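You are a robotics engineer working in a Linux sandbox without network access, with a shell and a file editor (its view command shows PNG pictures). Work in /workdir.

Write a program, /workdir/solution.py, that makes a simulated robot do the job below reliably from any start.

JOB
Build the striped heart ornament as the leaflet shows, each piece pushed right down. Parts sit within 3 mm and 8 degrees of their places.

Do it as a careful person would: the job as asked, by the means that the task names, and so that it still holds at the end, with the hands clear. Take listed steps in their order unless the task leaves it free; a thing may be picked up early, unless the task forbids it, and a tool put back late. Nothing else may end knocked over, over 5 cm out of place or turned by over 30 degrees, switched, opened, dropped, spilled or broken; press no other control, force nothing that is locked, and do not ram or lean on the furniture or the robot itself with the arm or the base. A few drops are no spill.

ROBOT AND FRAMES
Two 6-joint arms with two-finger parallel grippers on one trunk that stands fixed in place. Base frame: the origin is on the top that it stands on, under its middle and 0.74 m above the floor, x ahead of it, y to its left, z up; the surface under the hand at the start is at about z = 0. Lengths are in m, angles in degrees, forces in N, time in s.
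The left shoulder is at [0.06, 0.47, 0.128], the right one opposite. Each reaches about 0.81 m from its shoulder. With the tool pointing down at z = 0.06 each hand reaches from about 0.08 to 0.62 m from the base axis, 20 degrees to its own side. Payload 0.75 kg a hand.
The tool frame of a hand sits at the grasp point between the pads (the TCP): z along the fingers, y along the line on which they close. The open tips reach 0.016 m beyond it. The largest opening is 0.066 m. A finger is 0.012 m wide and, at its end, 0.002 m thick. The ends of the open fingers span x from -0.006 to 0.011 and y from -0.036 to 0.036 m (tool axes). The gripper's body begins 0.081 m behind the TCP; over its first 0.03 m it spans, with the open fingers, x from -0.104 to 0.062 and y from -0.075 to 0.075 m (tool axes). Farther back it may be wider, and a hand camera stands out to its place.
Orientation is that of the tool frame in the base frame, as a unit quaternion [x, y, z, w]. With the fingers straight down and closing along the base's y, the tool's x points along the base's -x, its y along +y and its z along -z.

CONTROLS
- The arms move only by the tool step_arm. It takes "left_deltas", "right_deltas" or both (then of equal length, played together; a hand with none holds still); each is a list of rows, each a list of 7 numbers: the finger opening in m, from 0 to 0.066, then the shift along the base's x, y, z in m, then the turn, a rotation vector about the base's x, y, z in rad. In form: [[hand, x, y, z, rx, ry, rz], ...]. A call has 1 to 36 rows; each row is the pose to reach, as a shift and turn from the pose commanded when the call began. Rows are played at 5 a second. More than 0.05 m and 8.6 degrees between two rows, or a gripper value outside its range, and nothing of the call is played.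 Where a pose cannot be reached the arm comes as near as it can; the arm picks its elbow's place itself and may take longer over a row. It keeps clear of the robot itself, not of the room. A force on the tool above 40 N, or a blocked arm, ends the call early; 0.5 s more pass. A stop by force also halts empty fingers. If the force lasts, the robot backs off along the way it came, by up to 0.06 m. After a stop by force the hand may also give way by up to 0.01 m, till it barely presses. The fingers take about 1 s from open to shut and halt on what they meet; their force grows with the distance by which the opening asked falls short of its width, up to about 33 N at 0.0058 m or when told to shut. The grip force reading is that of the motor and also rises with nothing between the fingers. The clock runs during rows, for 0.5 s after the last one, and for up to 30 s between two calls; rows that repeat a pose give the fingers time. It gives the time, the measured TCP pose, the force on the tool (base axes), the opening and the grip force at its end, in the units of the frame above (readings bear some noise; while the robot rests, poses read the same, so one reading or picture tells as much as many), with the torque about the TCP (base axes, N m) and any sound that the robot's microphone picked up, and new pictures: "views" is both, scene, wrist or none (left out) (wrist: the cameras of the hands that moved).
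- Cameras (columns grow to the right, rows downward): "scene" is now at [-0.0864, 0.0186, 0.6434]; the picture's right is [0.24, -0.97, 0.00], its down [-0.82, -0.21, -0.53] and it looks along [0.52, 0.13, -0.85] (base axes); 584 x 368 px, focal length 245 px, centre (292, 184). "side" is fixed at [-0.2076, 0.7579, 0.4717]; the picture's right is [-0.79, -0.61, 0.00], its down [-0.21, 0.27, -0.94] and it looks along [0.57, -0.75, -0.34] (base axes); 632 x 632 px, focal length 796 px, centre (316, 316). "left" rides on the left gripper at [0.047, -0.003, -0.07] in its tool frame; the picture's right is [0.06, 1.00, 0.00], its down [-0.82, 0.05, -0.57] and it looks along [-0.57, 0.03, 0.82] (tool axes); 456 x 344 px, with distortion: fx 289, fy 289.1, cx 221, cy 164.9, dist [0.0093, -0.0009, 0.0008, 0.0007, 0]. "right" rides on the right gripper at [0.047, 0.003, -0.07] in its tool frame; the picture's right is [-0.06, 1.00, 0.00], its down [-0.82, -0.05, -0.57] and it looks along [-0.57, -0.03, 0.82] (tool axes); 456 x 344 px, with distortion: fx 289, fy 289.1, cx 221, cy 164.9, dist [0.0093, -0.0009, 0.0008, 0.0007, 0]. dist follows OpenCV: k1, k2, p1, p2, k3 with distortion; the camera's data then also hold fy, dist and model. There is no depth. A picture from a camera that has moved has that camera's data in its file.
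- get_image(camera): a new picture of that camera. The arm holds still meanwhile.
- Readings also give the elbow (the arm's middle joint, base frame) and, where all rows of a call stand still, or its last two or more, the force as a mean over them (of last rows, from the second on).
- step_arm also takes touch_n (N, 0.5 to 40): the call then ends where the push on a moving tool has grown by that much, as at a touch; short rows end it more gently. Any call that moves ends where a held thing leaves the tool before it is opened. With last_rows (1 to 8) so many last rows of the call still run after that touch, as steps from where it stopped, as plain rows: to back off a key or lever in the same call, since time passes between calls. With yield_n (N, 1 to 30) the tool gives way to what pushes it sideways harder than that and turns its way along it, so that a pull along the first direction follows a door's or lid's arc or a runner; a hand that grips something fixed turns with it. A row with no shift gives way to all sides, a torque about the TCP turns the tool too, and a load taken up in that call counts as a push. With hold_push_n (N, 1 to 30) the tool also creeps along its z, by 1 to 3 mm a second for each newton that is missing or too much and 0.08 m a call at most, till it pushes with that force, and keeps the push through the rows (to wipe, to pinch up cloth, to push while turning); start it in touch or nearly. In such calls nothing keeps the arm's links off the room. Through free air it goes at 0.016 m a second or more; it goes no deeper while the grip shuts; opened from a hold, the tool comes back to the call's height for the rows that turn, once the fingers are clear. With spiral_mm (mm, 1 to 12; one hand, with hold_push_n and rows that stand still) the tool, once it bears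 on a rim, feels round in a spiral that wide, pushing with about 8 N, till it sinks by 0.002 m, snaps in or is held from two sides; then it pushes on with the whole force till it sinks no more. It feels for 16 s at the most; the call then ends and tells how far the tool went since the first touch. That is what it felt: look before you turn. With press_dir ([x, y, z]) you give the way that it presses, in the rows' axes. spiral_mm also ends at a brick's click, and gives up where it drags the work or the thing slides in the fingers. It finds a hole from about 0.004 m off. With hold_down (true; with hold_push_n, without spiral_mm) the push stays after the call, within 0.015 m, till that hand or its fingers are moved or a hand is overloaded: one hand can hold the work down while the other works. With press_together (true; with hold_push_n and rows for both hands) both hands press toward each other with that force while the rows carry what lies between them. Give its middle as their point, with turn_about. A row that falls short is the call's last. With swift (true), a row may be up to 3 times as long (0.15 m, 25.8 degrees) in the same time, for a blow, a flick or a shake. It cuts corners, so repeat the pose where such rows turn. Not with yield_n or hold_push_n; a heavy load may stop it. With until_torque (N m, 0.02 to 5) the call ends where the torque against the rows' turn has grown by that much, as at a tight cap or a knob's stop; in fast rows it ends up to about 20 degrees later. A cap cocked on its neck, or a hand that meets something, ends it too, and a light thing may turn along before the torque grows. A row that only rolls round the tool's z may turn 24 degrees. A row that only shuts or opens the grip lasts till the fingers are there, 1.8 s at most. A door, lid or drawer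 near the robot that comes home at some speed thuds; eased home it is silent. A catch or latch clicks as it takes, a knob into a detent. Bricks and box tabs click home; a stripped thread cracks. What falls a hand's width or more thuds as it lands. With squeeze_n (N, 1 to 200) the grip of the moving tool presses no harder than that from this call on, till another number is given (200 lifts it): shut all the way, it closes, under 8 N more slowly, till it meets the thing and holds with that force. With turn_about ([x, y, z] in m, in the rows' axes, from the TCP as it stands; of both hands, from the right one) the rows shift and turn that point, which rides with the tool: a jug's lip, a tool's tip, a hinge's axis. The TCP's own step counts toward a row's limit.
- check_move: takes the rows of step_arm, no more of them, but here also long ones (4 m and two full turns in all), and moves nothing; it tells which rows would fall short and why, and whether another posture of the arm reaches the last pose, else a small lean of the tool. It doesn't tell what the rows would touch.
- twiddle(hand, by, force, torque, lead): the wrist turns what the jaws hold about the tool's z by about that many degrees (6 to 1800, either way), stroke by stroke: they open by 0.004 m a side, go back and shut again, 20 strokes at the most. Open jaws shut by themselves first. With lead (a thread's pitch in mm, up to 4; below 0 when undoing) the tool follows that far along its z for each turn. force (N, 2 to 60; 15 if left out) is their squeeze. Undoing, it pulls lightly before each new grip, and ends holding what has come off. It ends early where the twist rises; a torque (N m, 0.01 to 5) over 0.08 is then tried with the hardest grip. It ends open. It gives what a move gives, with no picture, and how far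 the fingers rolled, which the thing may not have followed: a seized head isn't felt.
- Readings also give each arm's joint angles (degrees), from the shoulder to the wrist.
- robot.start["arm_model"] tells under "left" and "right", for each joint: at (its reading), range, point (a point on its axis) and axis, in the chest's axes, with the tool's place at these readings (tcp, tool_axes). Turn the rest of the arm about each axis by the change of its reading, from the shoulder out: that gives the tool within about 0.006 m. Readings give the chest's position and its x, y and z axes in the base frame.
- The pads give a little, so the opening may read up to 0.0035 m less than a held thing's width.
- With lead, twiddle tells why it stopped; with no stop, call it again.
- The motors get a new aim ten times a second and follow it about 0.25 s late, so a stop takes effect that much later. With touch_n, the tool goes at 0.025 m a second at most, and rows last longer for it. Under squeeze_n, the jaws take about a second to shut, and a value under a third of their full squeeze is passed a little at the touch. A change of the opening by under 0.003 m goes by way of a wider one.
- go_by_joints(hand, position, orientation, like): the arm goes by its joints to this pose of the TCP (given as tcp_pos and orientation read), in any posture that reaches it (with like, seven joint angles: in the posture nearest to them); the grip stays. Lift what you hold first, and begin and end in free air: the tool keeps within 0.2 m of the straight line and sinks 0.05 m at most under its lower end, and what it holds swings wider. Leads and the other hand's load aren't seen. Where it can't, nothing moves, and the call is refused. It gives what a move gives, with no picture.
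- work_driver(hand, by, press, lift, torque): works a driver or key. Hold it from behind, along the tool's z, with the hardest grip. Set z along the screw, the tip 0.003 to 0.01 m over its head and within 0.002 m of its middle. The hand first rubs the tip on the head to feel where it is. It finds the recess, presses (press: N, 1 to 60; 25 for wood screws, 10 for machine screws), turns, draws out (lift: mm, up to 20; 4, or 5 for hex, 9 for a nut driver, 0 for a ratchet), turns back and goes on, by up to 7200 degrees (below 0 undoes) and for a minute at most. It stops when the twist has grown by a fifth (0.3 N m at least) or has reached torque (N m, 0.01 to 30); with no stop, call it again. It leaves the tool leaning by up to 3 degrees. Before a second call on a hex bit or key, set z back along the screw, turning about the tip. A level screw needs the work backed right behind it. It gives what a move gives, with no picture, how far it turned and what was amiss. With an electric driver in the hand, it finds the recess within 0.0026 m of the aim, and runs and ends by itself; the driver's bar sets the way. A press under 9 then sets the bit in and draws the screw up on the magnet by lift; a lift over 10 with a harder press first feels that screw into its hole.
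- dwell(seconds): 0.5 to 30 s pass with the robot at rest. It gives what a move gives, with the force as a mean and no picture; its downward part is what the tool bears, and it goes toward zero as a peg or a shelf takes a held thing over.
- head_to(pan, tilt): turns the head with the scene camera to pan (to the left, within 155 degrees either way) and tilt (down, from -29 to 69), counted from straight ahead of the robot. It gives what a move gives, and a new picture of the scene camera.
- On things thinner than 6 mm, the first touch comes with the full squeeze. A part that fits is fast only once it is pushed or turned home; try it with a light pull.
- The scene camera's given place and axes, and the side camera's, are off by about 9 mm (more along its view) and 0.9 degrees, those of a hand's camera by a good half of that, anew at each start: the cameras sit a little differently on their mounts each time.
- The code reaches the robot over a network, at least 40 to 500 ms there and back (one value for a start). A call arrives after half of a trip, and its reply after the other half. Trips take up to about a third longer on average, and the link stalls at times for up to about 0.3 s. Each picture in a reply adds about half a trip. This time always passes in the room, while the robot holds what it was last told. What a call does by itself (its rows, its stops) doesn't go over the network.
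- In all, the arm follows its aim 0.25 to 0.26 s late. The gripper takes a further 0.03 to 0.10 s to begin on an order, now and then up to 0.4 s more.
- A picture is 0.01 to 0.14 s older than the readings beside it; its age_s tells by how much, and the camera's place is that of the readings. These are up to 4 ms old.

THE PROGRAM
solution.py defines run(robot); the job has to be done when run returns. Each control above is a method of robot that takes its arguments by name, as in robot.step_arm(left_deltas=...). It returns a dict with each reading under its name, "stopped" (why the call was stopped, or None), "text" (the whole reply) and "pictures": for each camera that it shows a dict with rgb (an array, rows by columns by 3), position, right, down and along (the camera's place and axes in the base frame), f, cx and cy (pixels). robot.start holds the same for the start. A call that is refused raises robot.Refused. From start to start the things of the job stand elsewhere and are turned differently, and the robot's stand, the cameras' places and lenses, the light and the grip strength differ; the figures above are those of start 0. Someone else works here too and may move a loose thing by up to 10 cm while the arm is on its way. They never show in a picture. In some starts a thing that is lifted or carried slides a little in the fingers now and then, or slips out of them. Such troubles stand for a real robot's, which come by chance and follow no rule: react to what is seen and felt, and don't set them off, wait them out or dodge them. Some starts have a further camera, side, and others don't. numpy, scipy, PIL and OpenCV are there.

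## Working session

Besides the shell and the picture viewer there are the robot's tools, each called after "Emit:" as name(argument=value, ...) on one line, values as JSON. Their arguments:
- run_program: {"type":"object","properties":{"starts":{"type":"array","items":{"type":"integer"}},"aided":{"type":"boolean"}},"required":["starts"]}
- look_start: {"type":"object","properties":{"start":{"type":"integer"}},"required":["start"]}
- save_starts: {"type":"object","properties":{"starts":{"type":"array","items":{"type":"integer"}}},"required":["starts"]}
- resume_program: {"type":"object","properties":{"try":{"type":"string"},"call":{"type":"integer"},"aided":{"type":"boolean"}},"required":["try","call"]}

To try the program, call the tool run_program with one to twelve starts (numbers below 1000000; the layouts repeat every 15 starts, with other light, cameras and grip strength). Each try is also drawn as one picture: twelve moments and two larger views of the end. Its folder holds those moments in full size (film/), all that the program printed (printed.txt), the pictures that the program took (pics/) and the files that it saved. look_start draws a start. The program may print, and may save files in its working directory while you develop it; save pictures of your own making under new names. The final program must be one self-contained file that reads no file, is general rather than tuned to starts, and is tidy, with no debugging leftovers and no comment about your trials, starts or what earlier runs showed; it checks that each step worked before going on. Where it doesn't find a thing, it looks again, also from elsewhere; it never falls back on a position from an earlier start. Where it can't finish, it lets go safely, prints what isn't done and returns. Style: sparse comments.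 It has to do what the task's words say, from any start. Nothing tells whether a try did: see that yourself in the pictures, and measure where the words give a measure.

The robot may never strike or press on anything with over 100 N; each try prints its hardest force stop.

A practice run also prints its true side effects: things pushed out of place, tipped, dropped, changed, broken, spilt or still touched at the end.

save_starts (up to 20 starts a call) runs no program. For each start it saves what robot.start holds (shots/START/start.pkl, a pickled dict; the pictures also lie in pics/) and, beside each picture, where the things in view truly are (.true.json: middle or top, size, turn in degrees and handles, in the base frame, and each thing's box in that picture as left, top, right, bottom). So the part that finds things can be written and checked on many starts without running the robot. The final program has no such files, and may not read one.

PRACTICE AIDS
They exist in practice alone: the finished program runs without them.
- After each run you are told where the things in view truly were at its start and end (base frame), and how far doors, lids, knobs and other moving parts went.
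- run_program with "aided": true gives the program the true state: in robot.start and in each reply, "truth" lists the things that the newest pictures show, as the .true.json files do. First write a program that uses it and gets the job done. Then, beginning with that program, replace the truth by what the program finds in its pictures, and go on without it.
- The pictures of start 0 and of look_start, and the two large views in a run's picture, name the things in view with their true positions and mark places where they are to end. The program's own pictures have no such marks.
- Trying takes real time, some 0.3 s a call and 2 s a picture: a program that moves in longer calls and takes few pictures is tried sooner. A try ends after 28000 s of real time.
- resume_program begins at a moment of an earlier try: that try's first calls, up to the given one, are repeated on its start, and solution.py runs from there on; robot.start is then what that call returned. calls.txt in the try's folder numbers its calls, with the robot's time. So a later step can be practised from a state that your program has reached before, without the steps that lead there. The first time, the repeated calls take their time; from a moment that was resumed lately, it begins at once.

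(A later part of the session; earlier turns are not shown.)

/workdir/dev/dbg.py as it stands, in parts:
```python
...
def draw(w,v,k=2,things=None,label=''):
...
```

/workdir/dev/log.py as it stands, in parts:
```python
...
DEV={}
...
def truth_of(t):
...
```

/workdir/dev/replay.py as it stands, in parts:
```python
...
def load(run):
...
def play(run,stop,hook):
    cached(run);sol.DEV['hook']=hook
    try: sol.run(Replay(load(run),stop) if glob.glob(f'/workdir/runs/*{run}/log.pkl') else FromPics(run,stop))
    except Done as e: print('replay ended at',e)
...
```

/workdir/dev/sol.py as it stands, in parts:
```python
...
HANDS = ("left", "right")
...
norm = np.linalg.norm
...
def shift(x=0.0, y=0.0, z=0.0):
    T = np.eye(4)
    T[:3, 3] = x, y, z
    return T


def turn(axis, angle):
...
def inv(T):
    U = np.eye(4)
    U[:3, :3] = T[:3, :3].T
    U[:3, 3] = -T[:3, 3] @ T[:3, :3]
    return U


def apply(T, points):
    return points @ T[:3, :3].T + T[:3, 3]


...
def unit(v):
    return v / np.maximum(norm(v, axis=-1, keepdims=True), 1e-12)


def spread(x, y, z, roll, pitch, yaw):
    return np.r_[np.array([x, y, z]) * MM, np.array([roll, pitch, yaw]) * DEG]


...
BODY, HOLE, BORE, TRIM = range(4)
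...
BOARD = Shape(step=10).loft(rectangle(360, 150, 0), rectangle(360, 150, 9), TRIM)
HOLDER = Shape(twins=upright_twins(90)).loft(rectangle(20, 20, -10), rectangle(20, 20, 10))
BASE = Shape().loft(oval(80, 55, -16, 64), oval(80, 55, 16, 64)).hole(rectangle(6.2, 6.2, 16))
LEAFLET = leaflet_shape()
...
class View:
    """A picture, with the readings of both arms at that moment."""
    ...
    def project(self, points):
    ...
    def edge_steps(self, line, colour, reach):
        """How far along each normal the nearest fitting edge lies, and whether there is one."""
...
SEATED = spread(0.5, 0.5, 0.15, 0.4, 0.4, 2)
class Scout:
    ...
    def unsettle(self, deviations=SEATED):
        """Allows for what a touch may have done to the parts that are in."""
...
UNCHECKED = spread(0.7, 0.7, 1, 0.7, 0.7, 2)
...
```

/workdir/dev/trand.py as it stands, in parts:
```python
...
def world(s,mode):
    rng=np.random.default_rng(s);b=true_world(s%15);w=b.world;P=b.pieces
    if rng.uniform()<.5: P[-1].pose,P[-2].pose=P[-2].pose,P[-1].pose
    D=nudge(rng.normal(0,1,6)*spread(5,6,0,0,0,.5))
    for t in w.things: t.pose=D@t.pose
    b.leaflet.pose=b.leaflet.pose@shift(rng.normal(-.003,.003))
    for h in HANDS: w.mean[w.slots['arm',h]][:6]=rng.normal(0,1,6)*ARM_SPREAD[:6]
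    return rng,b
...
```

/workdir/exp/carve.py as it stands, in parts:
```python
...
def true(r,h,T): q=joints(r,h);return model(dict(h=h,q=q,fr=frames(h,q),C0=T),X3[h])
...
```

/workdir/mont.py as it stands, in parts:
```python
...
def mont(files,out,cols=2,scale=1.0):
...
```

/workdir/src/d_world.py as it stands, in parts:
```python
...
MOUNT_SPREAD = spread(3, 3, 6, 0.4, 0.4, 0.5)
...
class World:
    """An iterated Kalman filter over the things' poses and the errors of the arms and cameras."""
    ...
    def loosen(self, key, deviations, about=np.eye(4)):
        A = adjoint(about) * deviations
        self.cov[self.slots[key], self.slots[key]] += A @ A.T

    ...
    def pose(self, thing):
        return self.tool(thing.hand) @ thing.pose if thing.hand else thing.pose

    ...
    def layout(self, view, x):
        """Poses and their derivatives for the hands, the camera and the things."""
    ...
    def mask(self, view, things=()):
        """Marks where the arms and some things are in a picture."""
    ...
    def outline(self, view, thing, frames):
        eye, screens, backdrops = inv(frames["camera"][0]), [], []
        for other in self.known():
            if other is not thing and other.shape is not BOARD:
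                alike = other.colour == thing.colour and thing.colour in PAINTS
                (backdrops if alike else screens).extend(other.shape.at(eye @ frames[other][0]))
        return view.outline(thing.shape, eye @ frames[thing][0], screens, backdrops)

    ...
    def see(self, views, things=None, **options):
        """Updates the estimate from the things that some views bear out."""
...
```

```bash
cd /workdir; for d in runs/032_*; do echo == $d $(tail -3 $d/log.txt | sed 's/lean.*//' | tr -d '\n'); grep -h "SETBACK\|push_down\|CRASH" $d/log.txt | cut -c1-100; done; tail -10 runs/032_start1030/log.txt; tail -10 runs/028_start100/log.txt; python3 - <<'E'
import json,glob
for s in (10,25,0,1):
    f=sorted(glob.glob(f'/workdir/shots/{s}/pics/*scene.true.json'))[0]
    d=json.load(open(f)); d=d if isinstance(d,list) else d.get('things',d)
    for t in d:
        if 'oval' in t['name'] or 'dowel' in t['name']: print(s,t)
E
```

```text
== runs/032_start1030 pi[ 1.1 1.3 178.8] r1[ 1.5 43.1 210.5] r2[ 0.4 -41.7 210.2]
105 SETBACK the purple slat is not where it was
== runs/032_start116 pi[ 0.9 -0.1 179.1] r1[ 1.6 42.9 210.2] r2[ 0.6 -42.8 210. ]
144 SETBACK the blue slat is not where it was
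== runs/032_start117 pi[ -0.3 -0. 179.3] r1[ -0.5 -42.8 209.9] r2[ 0.5 42.3 210.1]
374 == push_down r1 t=1763
394 == push_down r1 t=1830
413 == push_down r1 t=1890
437 == push_down r2 t=1976
== runs/032_start118 pi[ 0. 0.1 179.2] r1[ 1.4 42.5 210. ] r2[ -1. -42.8 209.9]
124 SETBACK the purple slat is not where it was
395 == push_down r2 t=1893
== runs/032_start119 pi[ 0.3 -0.3 179.2] r1[ 0.6 41.9 210. ] r2[ 0.1 -43.3 210. ]
366 == push_down r1 t=1782
== runs/032_start120 pi[ 0.4 -1. 179.4] r1[ 1. -43.2 210.1] r2[ 0.4 41.4 210.5]
== runs/032_start121 pi[ -0.5 -0.6 179.5] r1[ -0.4 42.1 210.3] r2[ -0.3 -42.8 210.2]
== runs/032_start122 pi[ 1.3 0.5 178.5] r1[ 1.4 -42.3 209.6] r2[ 1.4 43.2 210. ]
405 END t=1932 cpu=323 
   do[ 0.7  0.3 99.5] lean[0.5 0.2] yaw-0.6 
   sp[ 0.2 -0.4 58.2] lean[ 0.4 -0.1] yaw-1.8 
   pu[ 0.6  0.1 87.5] lean[-0.6  0.1] yaw-1.0 
   bl[  0.5  -0.1 109.7] lean[1.6 0.1] yaw-0.9 
   wh[  1.    0.2 132.7] lean[ 1.4 -0. ] yaw-1.0 
   te[  1.2   0.4 155.6] lean[0.4 0.9] yaw-1.3 
   pi[  1.1   1.3 178.8] lean[1.5 0.2] yaw-0.7 
   r1[  1.5  43.1 210.5] lean[-0.2 -0.2] yaw-0.6 
   r2[  0.4 -41.7 210.2] lean[-0.8 -0.2] yaw-0.3
490 END t=2252 cpu=312 
   do[ 0.4 -0.1 99.5] lean[ 0.3 -0.1] yaw0.3 
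   sp[ 0.6  0.  58.6] lean[ 1.1 -0.3] yaw1.3 
   pu[ 0.5 -0.2 87.3] lean[-0.4  0.1] yaw0.7 
   bl[  0.5  -0.  109.1] lean[0.9 0.2] yaw0.5 
   wh[  0.7  -0.4 132.3] lean[2.1 0.1] yaw0.7 
   te[  0.7  -0.2 155.7] lean[-1.3  0.2] yaw0.5 
   pi[  0.2  -0.2 178.8] lean[1.6 0.1] yaw0.4 
   r1[ -0.3  41.9 210.1] lean[-0.7 -0.1] yaw0.3 
   r2[  0.6 -43.  210. ] lean[-0.9 -0.2] yaw0.9
10 {'name': 'square dowel', 'centre': [0.255, 0.08, 0.09], 'size': [0.012, 0.012, 0.161], 'yaw': -90.0, 'tilt': 0, 'foot_top_z': [0.009, 0.17], 'box': [236, 141, 251, 176]}
10 {'name': 'cast oval base', 'centre': [0.31, -0.065, 0.025], 'size': [0.16, 0.11, 0.032], 'yaw': -90.0, 'tilt': 0, 'foot_top_z': [0.009, 0.041], 'box': [271, 135, 329, 173]}
25 {'name': 'square dowel', 'centre': [0.255, 0.08, 0.09], 'size': [0.012, 0.012, 0.161], 'yaw': -90.0, 'tilt': 0, 'foot_top_z': [0.009, 0.17], 'box': [210, 172, 230, 206]}
0 {'name': 'square dowel', 'centre': [0.255, 0.18, 0.09], 'size': [0.012, 0.012, 0.161], 'yaw': -90.0, 'tilt': 0, 'foot_top_z': [0.009, 0.17], 'box': [259, 160, 269, 194]}
0 {'name': 'cast oval base', 'centre': [0.31, 0.035, 0.025], 'size': [0.16, 0.11, 0.032], 'yaw': -90.0, 'tilt': 0, 'foot_top_z': [0.009, 0.041], 'box': [292, 169, 345, 206]}
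1 {'name': 'square dowel', 'centre': [0.255, 0.18, 0.09], 'size': [0.012, 0.012, 0.161], 'yaw': -90.0, 'tilt': 0, 'foot_top_z': [0.009, 0.17], 'box': [245, 190, 256, 225]}
1 {'name': 'cast oval base', 'centre': [0.31, 0.035, 0.025], 'size': [0.16, 0.11, 0.032], 'yaw': -90.0, 'tilt': 0, 'foot_top_z': [0.009, 0.041], 'box': [280, 198, 337, 237]}
```

```bash
cd /workdir && awk '$1>=355' runs/032_start117/log.txt | grep -v "see [lr] \|see ll \|see rr " | cut -c1-150 | head -120
```

```text
355    enter r2 -> True r2[  0.8  44.4 211.7] lean[0.6 0.6] yaw0.3
355 == slide_home r2 t=1687
356     mv r2[  1.4  43.1 210.7] lean[0.5 1.1] yaw0.4 F [-0. -1.  6.] w 0.0213
357     mv r2[  2.6  42.9 210. ] lean[0.4 1.5] yaw0.6 F [ 3. -0. 12.] w 0.0213
358     mv r2[  3.   42.9 210.1] lean[0.2 1.7] yaw0.6 F [ 2. -2. 14.] w 0.0213
359     mv r2[  2.1  44.3 209.8] lean[0.4 1.3] yaw0.4 F [-5.  4. -0.] w 0.0213
359    press r2 0.198 -> True r2[  2.1  44.  209.9] lean[0.6 1.4] yaw0.4
359    slide_home r2 -> True r2[  2.1  44.  209.9] lean[0.6 1.4] yaw0.4
359 == release r2 t=1704
360     mv r2[  0.6  42.6 210.5] lean[1.2 1.7] yaw0.5 F [-1.  3.  0.] w 0.0213
361     mv r2[  0.9  42.9 210.1] lean[1.4 1.7] yaw0.8 F [-1.  2.  3.] w 0.0213
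362     mv r2[  1.2  42.6 209.8] lean[1.6 2.1] yaw0.9 F [2. 0. 6.] w 0.0213
363     mv r2[  0.4  41.8 210.1] lean[2.  2.5] yaw0.9 F [1. 0. 6.] w 0.0213
363 == let_go r2 0.042 t=1727
367   see ls sp99:57/49 r2375:95/89 | r2[  0.2  40.2 209.9] lean[-0.  -0.2] yaw0.5
367 == inspect t=1734
374   see llrrs sp506:69/62 r2980:94/89 | r2[  0.3  40.  210.3] lean[-0.3 -0.5] yaw0.4
374 == push_down r1 t=1763
374 == grasp r1 left 30/[0. 0. 0.] 0.042 t=1763
382     mv r1[  0.7 -43.8 209.9] lean[ 0.  -0.5] yaw1.1 F [  6. -10.   5.] w 0.0213
383     mv r1[  1.  -44.1 209.4] lean[-0.  -0.2] yaw1.3 F [  6. -10.   6.] w 0.0213
384     mv r1[  0.2 -43.3 209.7] lean[ 0.1 -0.5] yaw1.1 F [-1.  1. -0.] w 0.0213
384    press r1 0.198 -> True r1[  0.9 -43.2 209.9] lean[ 0.3 -1.1] yaw1.4
384 == release r1 t=1800
385     mv r1[ -0.3 -41.9 212.4] lean[ 0.6 -1.5] yaw1.0 F [-2.  1. -3.] w 0.0213
385 == let_go r1 0.042 t=1804
387 == inspect t=1808
394   see llrrs sp521:70/62 r2963:94/90 | r2[  0.6  40.9 210.4] lean[-0.3  0. ] yaw-0.3
394 == push_down r1 t=1830
394 == grasp r1 left 30/[0. 0. 0.] 0.042 t=1831
402     mv r1[ -0.2 -44.  209.6] lean[ 0.4 -1.2] yaw0.4 F [  7. -11.   4.] w 0.0213
403     mv r1[ -0.1 -44.  209.7] lean[ 0.2 -0.7] yaw0.5 F [  6. -10.   6.] w 0.0213
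404     mv r1[ -1.3 -42.8 211.3] lean[ 0.4 -1.1] yaw0.3 F [-3.  3. -0.] w 0.0213
404    press r1 0.198 -> True r1[  0.3 -42.4 211.2] lean[ 0.6 -1.7] yaw0.6
404 == release r1 t=1859
404 == let_go r1 0.042 t=1859
406 == inspect t=1862
413   see llrrs sp510:68/60 r2953:94/88 | r2[  0.9  40.9 210.2] lean[-0.3 -0.2] yaw-0.4
413 == push_down r1 t=1890
413 == grasp r1 left 30/[0. 0. 0.] 0.042 t=1890
423     mv r1[  0.6 -45.4 209.4] lean[ 0.3 -1.9] yaw-0.0 F [-5.  8.  0.] w 0.0211
424     mv r1[  0.5 -46.  209.5] lean[ 0.4 -1.7] yaw0.0 F [ 2. -1.  7.] w 0.0211
425     mv r1[ -0.5 -45.2 209.9] lean[ 0.7 -2.2] yaw-0.2 F [-5.  9. -0.] w 0.0211
425    press r1 0.198 -> True r1[  0.3 -45.2 209.9] lean[ 0.9 -2.8] yaw0.1
425 == release r1 t=1928
426     mv r1[  0.3 -43.4 210.1] lean[ 0.8 -3.6] yaw0.3 F [-3.  6. -1.] w 0.0211
427     mv r1[ -0.  -43.6 210.1] lean[ 0.7 -3.9] yaw0.1 F [ 5. -8.  5.] w 0.0211
428     mv r1[ -1.6 -41.8 211. ] lean[ 1.1 -4.6] yaw-0.2 F [-0. -1.  3.] w 0.0211
428 == let_go r1 0.042 t=1944
430 == inspect t=1949
437   see llrrs r2843:93/86 | r2[  0.5  44.  210.1] lean[-0.2 -0.1] yaw-0.7
437 == push_down r2 t=1976
437 == grasp r2 left 30/[0. 0. 0.] 0.042 t=1977
447     mv r2[  0.6  44.1 209.6] lean[0.7 1.1] yaw-0.9 F [0. 0. 3.] w 0.0213
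448     mv r2[  1.3  43.3 209.6] lean[0.5 1.3] yaw-0.8 F [2. 0. 8.] w 0.0213
449     mv r2[  1.   43.4 209.6] lean[0.6 1.2] yaw-0.8 F [-4.  4.  0.] w 0.0213
449    press r2 0.198 -> True r2[  0.8  43.6 209.6] lean[0.6 1.9] yaw-0.8
449 == release r2 t=2013
450     mv r2[  0.6  43.5 209.6] lean[0.6 1.8] yaw-0.8 F [-1.  2.  0.] w 0.0213
451     mv r2[ -0.3  42.3 210.6] lean[1.1 2.5] yaw-0.6 F [-4.  4. -0.] w 0.0213
451 == let_go r2 0.042 t=2024
453 == inspect t=2027
460   see llrrs sp512:67/58 r2888:93/85 | r2[  0.5  42.3 210.1] lean[-0.3 -0.3] yaw-0.4
460 END t=2056 cpu=261 
   do[ 0.   0.2 99.5] lean[0.1 0.1] yaw0.0 
   sp[-0.1  0.4 58.4] lean[0.6 0.1] yaw0.4 
   pu[-0.2  0.6 87.5] lean[-0.2 -0.2] yaw-0.5 
   bl[ -0.3   0.2 110. ] lean[ 0.4 -0. ] yaw-0.5 
   wh[ -0.3   0.3 133.3] lean[1.8 0.1] yaw-0.6 
   te[  0.2   0.4 156.1] lean[-0.5  0.1] yaw-0.7 
   pi[ -0.3  -0.  179.3] lean[ 0.8 -0.1] yaw-0.7 
   r1[ -0.5 -42.8 209.9] lean[-0.2 -0.6] yaw0.3 
   r2[  0.5  42.3 210.1] lean[-0.3 -0.3] yaw-0.4
```

```bash
cd /workdir/dev && cat state.py mkstate.py replay.py dbg.py
```

```text
from replay import *
def state(run,n):
    play(run,n,lambda *a:None);return sol.DEV['b']
def desc(g):
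    p=(g.pose@PAD)[:3,3]*1e3;return f"{np.degrees(np.arcsin(-g.pose[0,2])):.0f}/{p[0]:.0f}"
def save(b,name):
    w=b.world
    pickle.dump(dict(mean=w.mean,cov=w.cov,mounts=w.read_mounts,things=[(t.pose,t.hand,getattr(t,'seat',None),getattr(t,'width',None)) for t in w.things],rd={h:(r.tool,r.opening) for h,r in w.readings.items()},start={k:v for k,v in b.robot.start.items() if k!='pictures'}),open(f'/tmp/state_{name}.pkl','wb'))
def restore(name):
    d=pickle.load(open(f'/tmp/state_{name}.pkl','rb'))
    class R: start=d['start']
    sol.DEV.update(f=sys.stdout,t=time.time())
    b=sol.Builder(R);w=b.world;w.surveyed=True;w.mean,w.cov,w.read_mounts=d['mean'],d['cov'],d['mounts']
    for t,(p,h,s,wd) in zip(w.things,d['things']): t.pose,t.hand,t.seat,t.width=p,h,s,wd
    for h,(T,o) in d['rd'].items(): w.readings[h]=Reading(h,T,o)
    return b
def get(run,n):
    if not os.path.exists(f'/tmp/state_{run}_{n}.pkl'): save(state(run,n),f'{run}_{n}')
    return restore(f'{run}_{n}')
from state import *
run=sys.argv[1];N=list(map(int,sys.argv[2:]));tk=World.take
def take(s,r):
    n=sol.DEV['r'].n
    if n-1 in N and sol.DEV.get('saved')!=n-1: sol.DEV['saved']=n-1;save(sol.DEV['b'],f'{run}_{n-1}')
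    return tk(s,r)
World.take=take
play(run,max(N)+1,lambda *a:None)
"""python3 replay.py RUN [n1 n2 ...]: replays a run's replies through the present code; draws the fits after those calls -> v/m.png; log in dev/log.txt"""
from dbg import *
import sol
exec(open('/workdir/dev/log.py').read(),sol.__dict__)
def load(run):
    f=open(glob.glob(f'/workdir/runs/*{run}/log.pkl')[0],'rb');L=[]
    try:
        while True: L.append(pickle.load(f))
    except (EOFError,pickle.UnpicklingError): pass
    files={c:sorted(glob.glob(f'/workdir/runs/*{run}/pics/*_{c}.png'),key=lambda f:int(os.path.basename(f).split('_')[0])) for c in ('left','right','scene','side')}
    for _,_,r in L:
        for c in r['pictures']: r['pictures'][c]=Lazy(r['pictures'][c],file=files[c].pop(0))
    return L
class Lazy(dict):
    def __missing__(s,k):
        assert k=='rgb';return cv2.imread(s['file'])[...,::-1]
def pic(f): return Lazy(json.load(open(f[:-3]+'json')),file=f)
class FromPics:
    replay=True
    class Refused(Exception): pass
    def __init__(s,run,stop):
        s.start=pickle.load(open(f"/workdir/shots/{run.split('start')[1]}/start.pkl",'rb'));s.n=0;s.stop=stop
        s.files=sorted(glob.glob(f'/workdir/runs/*{run}/pics/*.png'));s.files=[f for f in s.files if '/000_' not in f]
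    def next(s,c):
        f=s.files.pop(0)
        if c not in f: raise Done(s.n)
        return {'pictures':{c:pic(f)},'stopped':None,'left_force':[0],'right_force':[0]}
    def tick(s):
        s.n+=1
        if s.n>s.stop: raise Done(s.n)
    def head_to(s,**k): s.tick();return s.next('scene')
    def get_image(s,camera): s.tick();return s.next(camera)
    def step_arm(s,views,**k):
        from scipy.spatial.transform import Rotation as Ro
        s.tick();(key,rows),=k.items();h=key.split('_')[0];row=rows[-1];T=sol.DEV['b'].world.readings[h].tool
        r=s.next(h) if views!='none' else {'stopped':None,h+'_force':[0]}
        cur=[p for p in sol.DEV['b'].pieces if p.seat is None][:1]
        r[h+'_tcp_pos']=T[:3,3]+row[1:4];r[h+'_orientation']=(Ro.from_rotvec(row[4:])*Ro.from_matrix(T[:3,:3])).as_quat();r[h+'_width']=row[0] or {'dowel':.011,'spool':.0288}.get(cur[0].name,.0213)
        return r
class Done(BaseException): pass
class Replay:
    """lenient: keeps in step by the grips"""
    replay=True
    class Refused(Exception): pass
    def __init__(s,L,stop): s.L=L;s.start=L[0][2];s.n=0;s.stop=stop;s.prev=None;s.stall=0
    def key(s,m,kw):
        for k in kw:
            if 'deltas' in k: return k,kw[k][0][0]==0
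        return m,
    def go(s,n):
        if n>=len(s.L) or n>s.stop: raise Done(n)
        s.n=n;s.stall=0;return s.L[n][2]
    def stay(s,r):
        s.stall+=1
        if s.stall>25: raise Done('stalled',s.n)
        return r
    def last_pic(s,c):
        n=s.n
        while c not in s.L[n][2]['pictures']:
            if s.L[n][0]!='get_image': return None
            n-=1
        return {'pictures':{c:s.L[n][2]['pictures'][c]},'truth':s.L[n][2].get('truth')}
    def get_image(s,camera):
        n=s.n+1
        while n<len(s.L) and s.L[n][0]=='get_image':
            if camera in s.L[n][2]['pictures']: return s.go(n)
            n+=1
        return s.stay(s.last_pic(camera) or {'pictures':{}})
    def head_to(s,**kw): return s.go(s.n+1)
    def step_arm(s,**kw):
        key=s.key('step_arm',kw);prev,s.prev=s.prev,key;want=kw['views']!='none'
        steps=[n for n in range(s.n+1,len(s.L)) if s.L[n][0]=='step_arm']
        if not steps: raise Done(s.n)
        for n in steps[:1 if key==prev and not want else 3 if key==prev else 25]:
            if s.key(*s.L[n][:2])==key and (s.L[n][2]['pictures'] or not want): return s.go(n)
        n=s.n
        while s.L[n][0]!='step_arm': n-=1
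        if want and not s.L[n][2]['pictures']: raise Done('no picture',s.n)
        return s.stay(s.L[n][2])
def cached(run):
    path=f'/tmp/search_{run}.pkl';C=pickle.load(open(path,'rb')) if os.path.exists(path) and not os.environ.get('FRESH') else {};g=World.search
    def f(s,views,thing,st,area=BENCH,gr=False):
        key=(sol.DEV['r'].n,thing.name,len(st),st[0].round(2).tobytes(),(area*50).round().tobytes())
        if key not in C: C[key]=g(s,views,thing,st,area,gr);pickle.dump(C,open(path,'wb'))
        return C[key]
    World.search=f
def play(run,stop,hook):
    cached(run);sol.DEV['hook']=hook
    try: sol.run(Replay(load(run),stop) if glob.glob(f'/workdir/runs/*{run}/log.pkl') else FromPics(run,stop))
    except Done as e: print('replay ended at',e)
if __name__=='__main__':
    N=list(map(int,sys.argv[2:]));ims=[];k=float(os.environ.get('K',1.3))
    def hook(w,views,r,opt):
        n=sol.DEV['r'].n
        if n in N and (not opt or os.environ.get('ALL')):
            for v in views[:2]:
                if v.camera!='scene': ims.append(draw(w,v,k,label=str(n)))
                else: ims.append(draw(w,v,2*k)[int(2*k*60):int(2*k*232),int(2*k*170):int(2*k*398)])
    play(sys.argv[1],max(N,default=1e9),hook)
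    if ims: mont(ims,'/workdir/v/m.png',int(4.1/k))
import os,sys
if os.environ.get("OWN"):
    _d="/tmp/old_"+os.environ["OWN"];os.makedirs(_d,exist_ok=True);open(_d+"/sol.py","w").write(open("/workdir/runs/"+os.environ["OWN"]+"/solution.py").read().split("import os, pickle")[0]);sys.path.insert(0,_d)
import os;os.environ['OPENBLAS_NUM_THREADS']='1'
import sys;sys.path.insert(0,'/workdir')
from sol import *
import pickle,json,time,glob
from mont import mont
np.set_printoptions(precision=1,suppress=True,linewidth=200)
def draw(w,v,k=2,things=None,label=''):
    im=cv2.resize(np.ascontiguousarray(v.rgb[...,::-1]).astype(np.uint8),None,fx=k,fy=k,interpolation=cv2.INTER_CUBIC)
    fr=w.layout(v,w.mean)
    for t in things or w.known():
        l=w.outline(v,t,fr)
        if len(l.points)<2: continue
        m,f=v.edge_steps(l,t.colour,2)
        for p,ok in zip(l.pixels,f&(abs(m)<1.2)): cv2.circle(im,tuple(np.int32(((p+.5)*k-.5)*16)),12,(0,255,0) if ok else (0,0,255),-1,cv2.LINE_AA,4)
    cv2.putText(im,label,(4,16),0,.55,(0,255,255),2)
    return im
```

```bash
cd /workdir/dev && cat > insp.py <<'E'
from replay import *
import io
CONST={'BOARD':BOARD,'BASE':BASE,'HOLDER':HOLDER,'LEAFLET':LEAFLET}
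def dump(o,path):
    class P(pickle.Pickler):
        def persistent_id(s,x):
            for k,v in CONST.items():
                if x is v: return k
            if type(x).__name__=='Rec': return 'robot'
    P(open(path,'wb')).dump(o)
def undump(path):
    class U(pickle.Unpickler):
        def persistent_load(s,k): return CONST.get(k)
    return U(open(path,'rb')).load()
def slim(v):
    u=View.__new__(View);u.__dict__={k:x for k,x in v.__dict__.items() if k not in('channels','tones','light','nearest_paints','ridges')};u.maps={};return u
if __name__=='__main__':
    run=sys.argv[1];see=World.see;rec=World.recalibrate;S={}
    def see2(s,views,*a,**k):
        if len(views)==5 and sys._getframe(1).f_code.co_name=='inspect':
            b=sol.DEV['b'];dump((b,[slim(v) for v in views],sol.DEV['r'].n,S['tour']),f'/tmp/insp_{run}.pkl')
        return see(s,views,*a,**k)
    def rec2(s,f,views): S['tour']=[slim(v) for v in views];return rec(s,f,views)
    World.see=see2;World.recalibrate=rec2
    play(run,1e9,lambda *a:None)
    print(run,sol.DEV['r'].n,len(load(run))-1,[sol.truth_of(p)[:24] for p in sol.DEV['b'].pieces[-3:]])
E
ls ../runs | grep "^03[12]_" | timeout 3500 xargs -P2 -n1 python3 insp.py > /tmp/insp.out 2>&1; cat /tmp/insp.out
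```

```text
Still running in the background as job /tmp/bash_jobs.1000/10fdce4a233e (pid 11278).
```

```bash
cat /tmp/insp.out
```

```text
/workdir/dev/insp.py:10: DeprecationWarning: Pickle, copy, and deepcopy support will be removed from itertools in Python 3.14.
  P(open(path,'wb')).dump(o)
031_start109 390 390 ['pi[  0.   -1.2 179.4] le', 'r1[ -0.5 -43.5 210.3] le', 'r2[  0.7  41.2 210.3] le']
/workdir/dev/insp.py:10: DeprecationWarning: Pickle, copy, and deepcopy support will be removed from itertools in Python 3.14.
  P(open(path,'wb')).dump(o)
031_start108 441 441 ['pi[  0.4  -1.1 179.6] le', 'r1[  0.8  41.3 210.3] le', 'r2[ -0.  -43.4 210.2] le']
/workdir/dev/insp.py:10: DeprecationWarning: Pickle, copy, and deepcopy support will be removed from itertools in Python 3.14.
  P(open(path,'wb')).dump(o)
031_start110 374 374 ['pi[  0.1   1.  179.4] le', 'r1[  0.5  43.5 210.4] le', 'r2[ -0.1 -41.4 210.3] le']
/workdir/dev/insp.py:10: DeprecationWarning: Pickle, copy, and deepcopy support will be removed from itertools in Python 3.14.
  P(open(path,'wb')).dump(o)
031_start111 383 383 ['pi[ -0.2  -0.4 179.2] le', 'r1[ -0.2 -43.1 209.9] le', 'r2[  0.6  42.2 210.3] le']
/workdir/dev/insp.py:10: DeprecationWarning: Pickle, copy, and deepcopy support will be removed from itertools in Python 3.14.
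  P(open(path,'wb')).dump(o)
031_start112 377 377 ['pi[  0.4  -1.2 179.4] le', 'r1[  0.4  41.3 210.2] le', 'r2[  0.5 -43.7 210.2] le']
/workdir/dev/insp.py:10: DeprecationWarning: Pickle, copy, and deepcopy support will be removed from itertools in Python 3.14.
  P(open(path,'wb')).dump(o)
Setback: the white slat is not where it was
031_start113 438 438 ['pi[  0.9  -0.1 179.1] le', 'r1[  0.9 -43.  210.1] le', 'r2[  1.3  41.6 210.3] le']
/workdir/dev/insp.py:10: DeprecationWarning: Pickle, copy, and deepcopy support will be removed from itertools in Python 3.14.
  P(open(path,'wb')).dump(o)
031_start114 380 380 ['pi[ -0.1  -0.6 179.5] le', 'r1[  0.1 -43.  210.1] le', 'r2[  0.3  41.7 210.5] le']
/workdir/dev/insp.py:10: DeprecationWarning: Pickle, copy, and deepcopy support will be removed from itertools in Python 3.14.
  P(open(path,'wb')).dump(o)
Setback: the pink slat slipped out of the fingers
031_start115 446 446 ['pi[  0.    1.  179.2] le', 'r1[  1.   43.6 210.1] le', 'r2[ -0.3 -41.4 210.1] le']
/workdir/dev/insp.py:10: DeprecationWarning: Pickle, copy, and deepcopy support will be removed from itertools in Python 3.14.
  P(open(path,'wb')).dump(o)
Setback: the purple slat is not where it was
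032_start1030 405 405 ['pi[  1.1   1.3 178.8] le', 'r1[  1.5  43.1 210.5] le', 'r2[  0.4 -41.7 210.2] le']
/workdir/dev/insp.py:10: DeprecationWarning: Pickle, copy, and deepcopy support will be removed from itertools in Python 3.14.
  P(open(path,'wb')).dump(o)
Setback: the blue slat is not where it was
032_start116 373 373 ['pi[  0.9  -0.1 179.1] le', 'r1[  1.6  42.9 210.2] le', 'r2[  0.6 -42.8 210. ] le']
/workdir/dev/insp.py:10: DeprecationWarning: Pickle, copy, and deepcopy support will be removed from itertools in Python 3.14.
  P(open(path,'wb')).dump(o)
Setback: the purple slat is not where it was
032_start118 420 420 ['pi[  0.    0.1 179.2] le', 'r1[  1.4  42.5 210. ] le', 'r2[ -1.  -42.8 209.9] le']
/workdir/dev/insp.py:10: DeprecationWarning: Pickle, copy, and deepcopy support will be removed from itertools in Python 3.14.
  P(open(path,'wb')).dump(o)
032_start117 460 460 ['pi[ -0.3  -0.  179.3] le', 'r1[ -0.5 -42.8 209.9] le', 'r2[  0.5  42.3 210.1] le']
/workdir/dev/insp.py:10: DeprecationWarning: Pickle, copy, and deepcopy support will be removed from itertools in Python 3.14.
  P(open(path,'wb')).dump(o)
032_start119 392 392 ['pi[  0.3  -0.3 179.2] le', 'r1[  0.6  41.9 210. ] le', 'r2[  0.1 -43.3 210. ] le']
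```

```bash
cd /workdir/dev && cat > t17.py <<'E'
from insp import *
TR={108:[(1,-1),(1,42),(0,-43)],109:[(0,-1),(0,41),(-1,-44)],110:[(-1,2),(-1,44),(-1,-41)],111:[(-1,0),(0,42),(-1,-43)],112:[(0,-1),(0,41),(0,-43)],113:[(0,-1),(0,41),(0,-43)],114:[(-1,-1),(0,42),(0,-43)],115:[(-1,2),(0,44),(-1,-40)],
116:[(0,0),(1,43),(0,-42)],117:[(-1,0),(-1,42),(-1,-42)],118:[(-1,1),(0,43),(-2,-42)],119:[(0,-1),(0,42),(-1,-43)],120:[(0,0),(0,42),(0,-42)],121:[(-1,0),(-1,42),(-1,-43)],122:[(0,1),(0,43),(0,-42)],1030:[(0,2),(1,44),(-1,-40)]}
def get(s):
    b,V,n,tour=undump(glob.glob(f'/tmp/insp_*start{s}.pkl')[0]);sol.DEV.update(b=b,f=open('/dev/null','w'),r=type('R',(),dict(n=n,last={}))());return b,V,tour
def err(b,s):
    B=b.base.pose;G=shift(0,0,.025)@turn('z',90*np.sign(B[1,0]))@inv(B)
    P=[(G@p.pose)[:3,3]*1e3 for p in b.pieces[-3:]];P=[P[0]]+sorted(P[1:],key=lambda p:-p[1])
    e=np.array(P)-np.c_[TR[s],[178.5,210,210]]
    return np.r_[e[0],e[1:].mean(0),(e[1,0]-e[2,0])/2]
def test(name,f,S=TR):
    E=[]
    for s in S:
        b,V,tour=get(s);f(b,V,tour);E.append(err(b,s))
    E=np.array(E);print(f'{name:22s} mean',E.mean(0).round(2).tolist(),'sd',E.std(0).round(2).tolist(),'max lobe %.2f'%norm(E[:,3:5],axis=1).max(),flush=True);return E
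if __name__=='__main__':
    print(test('as is',lambda b,V,t:b.world.see(V)))
    b,V,t=get(1030);b.world.see(V)
    mont([draw(b.world,v,1.5) for v in V[:4]]+[draw(b.world,V[4],6)[600:1116,1450:2134]],'../v/m.png',2)
E
time python3 t17.py
```

```text
as is                  mean [0.67, -0.29, 0.73, 0.77, -0.33, 0.16, 0.02] sd [0.48, 0.57, 0.26, 0.37, 0.44, 0.16, 0.22] max lobe 1.61
[[-0.6 -0.1  1.1 -0.1 -0.5  0.3 -0.1]
 [ 0.  -0.2  0.9  0.6  0.3  0.3  0.1]
 [ 1.1 -1.   0.9  1.2 -0.5  0.4  0.3]
 [ 0.8 -0.4  0.7  0.7  0.   0.1 -0.1]
 [ 0.4 -0.2  0.9  0.5 -0.2  0.2 -0. ]
 [ 0.9  0.9  0.6  1.1  0.3  0.2  0.2]
 [ 0.9  0.4  1.   0.2 -0.2  0.3  0.1]
 [ 1.  -1.   0.7  0.8 -0.9  0.1  0.1]
 [ 0.9 -0.1  0.6  0.6 -0.4  0.1 -0. ]
 [ 0.7 -0.   0.8  1.  -0.2  0.   0.5]
 [ 1.  -0.9  0.7  1.2 -0.6 -0.   0.2]
 [ 0.3  0.7  0.7  0.8 -0.2  0.  -0.2]
 [ 0.4 -1.   0.9  0.7 -0.9  0.3 -0.3]
 [ 0.5 -0.6  1.   0.6  0.2  0.2 -0. ]
 [ 1.3 -0.5  0.   1.4 -0.1 -0.2 -0. ]
 [ 1.1 -0.7  0.3  1.  -1.3  0.4 -0.4]]
real	0m27.546s
user	0m26.737s
sys	0m0.555s
```

View /workdir/v/m.png

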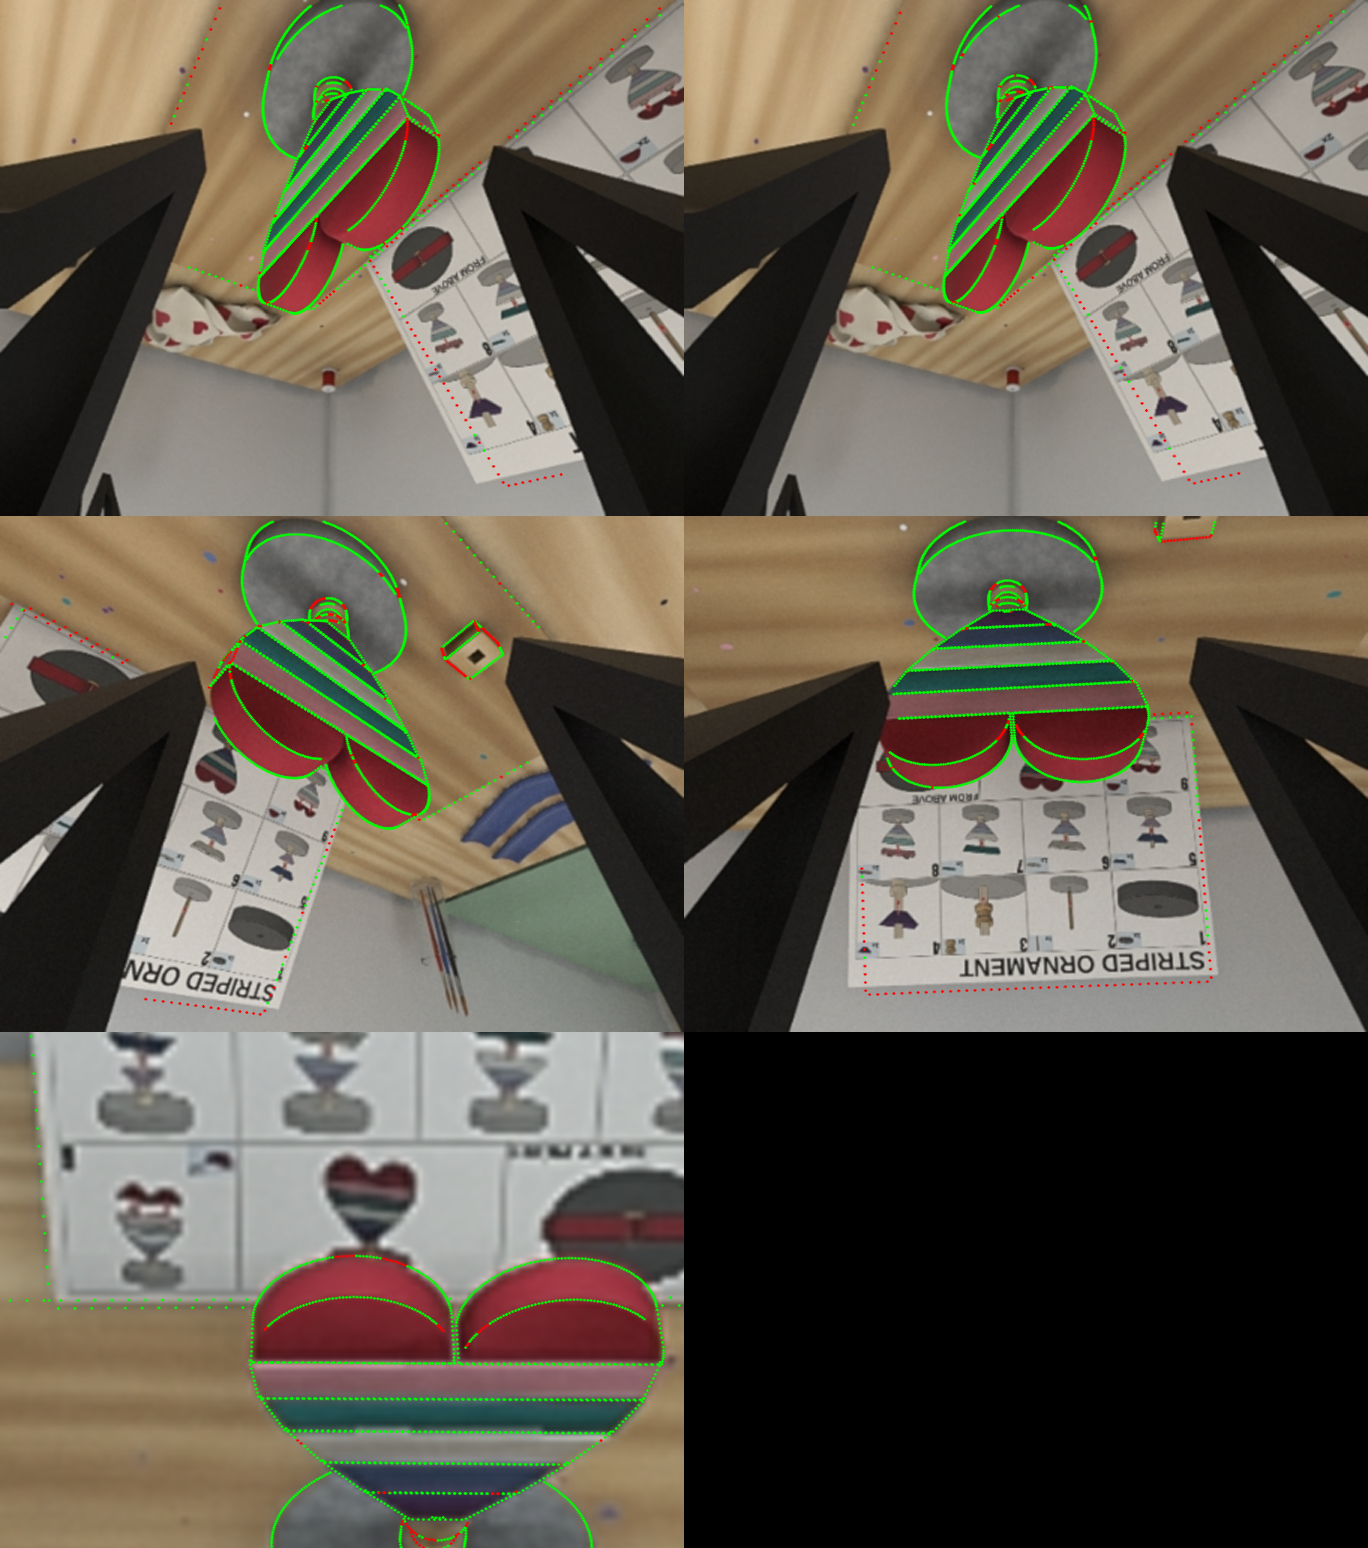

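```bash
cd /workdir/dev && cat > t18.py <<'E'
from t17 import *
def loose_base(k):
    def f(b,V,t):
        b.world.loosen(b.base,spread(k,k,0,0,0,k/2));b.unsettle(UNCHECKED);b.world.see(V)
    return f
def only(sel,dev=UNCHECKED,views=slice(None)):
    def f(b,V,t):
        b.unsettle(dev);b.world.see(V[views],[b.base]+b.pieces[sel])
    return f
def loose_arm(k):
    def f(b,V,t):
        w=b.world
        for h in HANDS: w.loosen(('mount',h),k*MOUNT_SPREAD)
        w.loosen(('mount','scene'),k*MOUNT_SPREAD)
        w.see(V)
    return f
T={'base 1':loose_base(1),'lobes':only(slice(-2,None)),'top3':only(slice(-3,None)),'seated':only(slice(None),SEATED),'seated lobes':only(slice(-2,None),SEATED),
'left':only(slice(None),SEATED,slice(0,2)),'right':only(slice(None),SEATED,slice(2,4)),'scene':only(slice(None),SEATED,slice(4,5)),'hands':only(slice(None),UNCHECKED,slice(0,4)),
'L lobes':only(slice(-2,None),SEATED,slice(0,2)),'R lobes':only(slice(-2,None),SEATED,slice(2,4)),'S lobes':only(slice(-2,None),SEATED,slice(4,5)),'arm .2':loose_arm(.2),'arm 1':loose_arm(1)}
for k in list(T)[int(sys.argv[1])::2]: test(k,T[k])
E
python3 t18.py 0 > /tmp/a & python3 t18.py 1 > /tmp/b; wait; cat /tmp/a /tmp/b
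```

```text
bash: /tmp/a: Is a directory
bash: /tmp/b: Is a directory
cat: /tmp/a: Is a directory
cat: /tmp/b: Is a directory
```

```bash
cd /workdir/dev; python3 t18.py 0 > /tmp/o1 2>&1 & python3 t18.py 1 > /tmp/o2 2>&1; wait; cat /tmp/o1 /tmp/o2
```

```text
base 1                 mean [0.66, -0.28, 0.75, 0.77, -0.32, 0.16, 0.03] sd [0.47, 0.57, 0.27, 0.37, 0.44, 0.17, 0.22] max lobe 1.58
top3                   mean [0.64, -0.31, 0.82, 0.8, -0.33, 0.18, 0.01] sd [0.51, 0.57, 0.3, 0.38, 0.45, 0.19, 0.21] max lobe 1.61
seated lobes           mean [1.04, -0.35, 0.08, 0.86, -0.34, 0.11, 0.02] sd [0.52, 0.55, 0.09, 0.36, 0.45, 0.12, 0.22] max lobe 1.78
right                  mean [1.09, 0.0, -0.04, 1.04, 0.24, -0.15, 0.07] sd [0.54, 0.59, 0.08, 0.41, 0.54, 0.09, 0.22] max lobe 2.22
hands                  mean [0.69, -0.29, 0.7, 0.76, -0.32, 0.17, 0.02] sd [0.49, 0.62, 0.28, 0.39, 0.46, 0.16, 0.22] max lobe 1.54
R lobes                mean [1.03, 0.09, -0.05, 0.97, 0.21, -0.06, 0.05] sd [0.63, 0.64, 0.09, 0.47, 0.56, 0.12, 0.22] max lobe 2.37
arm .2                 mean [0.71, -0.31, 0.74, 0.82, -0.34, 0.19, 0.0] sd [0.52, 0.57, 0.26, 0.4, 0.44, 0.19, 0.22] max lobe 1.67
lobes                  mean [1.08, -0.34, 0.11, 0.84, -0.34, 0.17, 0.0] sd [0.54, 0.54, 0.13, 0.37, 0.46, 0.19, 0.21] max lobe 1.72
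seated                 mean [1.05, -0.27, 0.15, 0.85, -0.28, 0.04, 0.07] sd [0.46, 0.52, 0.08, 0.36, 0.43, 0.11, 0.22] max lobe 1.62
left                   mean [1.19, -0.44, -0.01, 0.96, -0.66, -0.06, 0.14] sd [0.46, 0.58, 0.04, 0.35, 0.45, 0.05, 0.23] max lobe 2.01
scene                  mean [1.22, -0.47, -0.01, 0.92, -0.51, -0.04, -0.01] sd [0.49, 0.57, 0.01, 0.36, 0.39, 0.02, 0.27] max lobe 2.24
L lobes                mean [1.24, -0.73, -0.07, 1.08, -0.83, -0.09, 0.01] sd [0.53, 0.59, 0.05, 0.37, 0.49, 0.06, 0.24] max lobe 2.58
S lobes                mean [0.88, -0.48, -0.0, 0.8, -0.49, -0.0, 0.03] sd [0.51, 0.57, 0.01, 0.34, 0.38, 0.01, 0.26] max lobe 2.05
arm 1                  mean [0.84, -0.38, 0.66, 0.97, -0.41, 0.12, -0.0] sd [0.57, 0.56, 0.26, 0.46, 0.52, 0.18, 0.21] max lobe 2.02
```

```bash
cd /workdir/dev && cat > t19.py <<'E'
from t17 import *
import collections
R=collections.defaultdict(list)
def res(b,v,tag,things):
    w=b.world;w.mask(v);fr=w.layout(v,w.mean)
    for t in things:
        l=w.outline(v,t,fr)
        if len(l.points)<4: continue
        m,f=v.edge_steps(l,t.colour,2);k=f&(abs(m)<1.5)
        P=apply(inv(t.pose)@fr['camera'][0],l.points)*1e3;eye=(inv(t.pose)@fr['camera'][0])[:3,3];mm=m*l.points[:,2]/v.focal[0]*1e3
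        up=v.project(l.points+1e-3*fr['camera'][0][2,:3])-l.pixels;s=(unit(up)*l.normals).sum(1)
        if t is b.base: C={'far':l.rim&(P[:,2]>15)&(s>.6),'side':l.rim&(abs(s)<.4),'crease^':~l.rim&(l.kind==BODY)&(abs(s)>.6),'bottom':l.rim&(P[:,2]<-15)&(s<-.6),'hole^':(l.kind==HOLE)&(abs(s)>.5)}
        elif t.colour=='red': C={'far':l.rim&(s>.6),'side':l.rim&(abs(s)<.4),'crease^':~l.rim&(abs(s)>.6),'bottom':l.rim&(P[:,2]<-19)&(s<-.6)}
        else: C={'top^':(P[:,2]>11)&(abs(s)>.6),'bottom':(P[:,2]<-11)&(s<-.6),'side':l.rim&(abs(P[:,2])<10)}
        for c,x in C.items():
            if (x&k).sum()>3: R[tag,t.colour,c].append(np.mean((mm*(np.sign(s) if '^' in c else 1))[x&k]))
for s in TR:
    b,V,tour=get(s);b.unsettle(SEATED);b.world.see(V)
    for v in V: res(b,v,'insp '+('S' if v.camera=='scene' else 'W'),[b.base]+b.pieces[2:])
    for p in b.pieces: p.pose=None
    for v in tour[:-1]: res(b,v,'tour',[b.base])
for k in sorted(R): print(k,len(R[k]),'%.2f +- %.2f'%(np.mean(R[k]),np.std(R[k])))
b,V,tour=get(110);w=b.world;w.see(V);ims=[]
for v in (V[0],V[3]):
    fr=w.layout(v,w.mean);c=v.project(apply(inv(fr['camera'][0]),b.base.pose[None,:3,3]))[0];x,y=int(c[0]),max(int(c[1]),50)
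    ims+=[cv2.resize(v.rgb[y-50:y+50,x-70:x+70,::-1].copy(),None,fx=5,fy=5,interpolation=cv2.INTER_CUBIC),draw(w,v,5)[5*(y-50):5*(y+50),5*(x-70):5*(x+70)]]
mont(ims,'../v/m.png',2)
E
python3 t19.py
```

```text
('insp S', 'blue', 'bottom') 16 0.44 +- 0.53
('insp S', 'blue', 'side') 16 0.15 +- 0.18
('insp S', 'blue', 'top^') 16 0.18 +- 0.24
('insp S', 'pink', 'bottom') 16 0.42 +- 0.18
('insp S', 'pink', 'side') 16 0.89 +- 0.14
('insp S', 'pink', 'top^') 16 0.63 +- 0.26
('insp S', 'purple', 'bottom') 16 0.39 +- 0.69
('insp S', 'purple', 'side') 16 -0.21 +- 0.17
('insp S', 'purple', 'top^') 16 -0.32 +- 0.51
('insp S', 'red', 'bottom') 32 -0.44 +- 0.35
('insp S', 'red', 'crease^') 32 -0.26 +- 0.16
('insp S', 'red', 'far') 32 -0.28 +- 0.19
('insp S', 'red', 'side') 32 -0.33 +- 0.40
('insp S', 'stone', 'bottom') 16 -0.21 +- 0.12
('insp S', 'stone', 'crease^') 16 -0.41 +- 0.19
('insp S', 'stone', 'far') 16 0.08 +- 0.14
('insp S', 'stone', 'side') 16 0.10 +- 0.18
('insp S', 'teal', 'bottom') 16 -0.41 +- 0.31
('insp S', 'teal', 'side') 16 0.41 +- 0.18
('insp S', 'teal', 'top^') 16 0.05 +- 0.16
('insp S', 'white', 'bottom') 16 0.29 +- 0.23
('insp S', 'white', 'side') 16 -0.32 +- 0.28
('insp S', 'white', 'top^') 16 0.72 +- 0.34
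('insp W', 'blue', 'bottom') 60 0.06 +- 0.15
('insp W', 'blue', 'side') 64 0.07 +- 0.14
('insp W', 'blue', 'top^') 64 0.04 +- 0.11
('insp W', 'pink', 'bottom') 64 0.25 +- 0.10
('insp W', 'pink', 'side') 64 0.61 +- 0.23
('insp W', 'pink', 'top^') 64 0.38 +- 0.16
('insp W', 'purple', 'bottom') 50 0.02 +- 0.13
('insp W', 'purple', 'side') 64 -0.15 +- 0.13
('insp W', 'purple', 'top^') 60 -0.09 +- 0.20
('insp W', 'red', 'bottom') 127 -0.33 +- 0.15
('insp W', 'red', 'crease^') 119 -0.06 +- 0.14
('insp W', 'red', 'far') 119 -0.12 +- 0.11
('insp W', 'red', 'side') 127 -0.27 +- 0.20
('insp W', 'stone', 'bottom') 64 -0.05 +- 0.23
('insp W', 'stone', 'crease^') 64 -0.14 +- 0.18
('insp W', 'stone', 'far') 64 -0.07 +- 0.07
('insp W', 'stone', 'side') 64 -0.02 +- 0.12
('insp W', 'teal', 'bottom') 64 -0.06 +- 0.12
('insp W', 'teal', 'side') 64 0.38 +- 0.19
('insp W', 'teal', 'top^') 64 0.02 +- 0.12
('insp W', 'white', 'bottom') 64 0.20 +- 0.12
('insp W', 'white', 'side') 64 0.22 +- 0.17
('insp W', 'white', 'top^') 64 0.22 +- 0.21
('tour', 'stone', 'bottom') 233 -0.18 +- 0.55
('tour', 'stone', 'crease^') 221 -0.13 +- 0.52
('tour', 'stone', 'far') 185 0.03 +- 0.43
('tour', 'stone', 'hole^') 180 0.27 +- 0.44
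('tour', 'stone', 'side') 230 -0.12 +- 0.35
```

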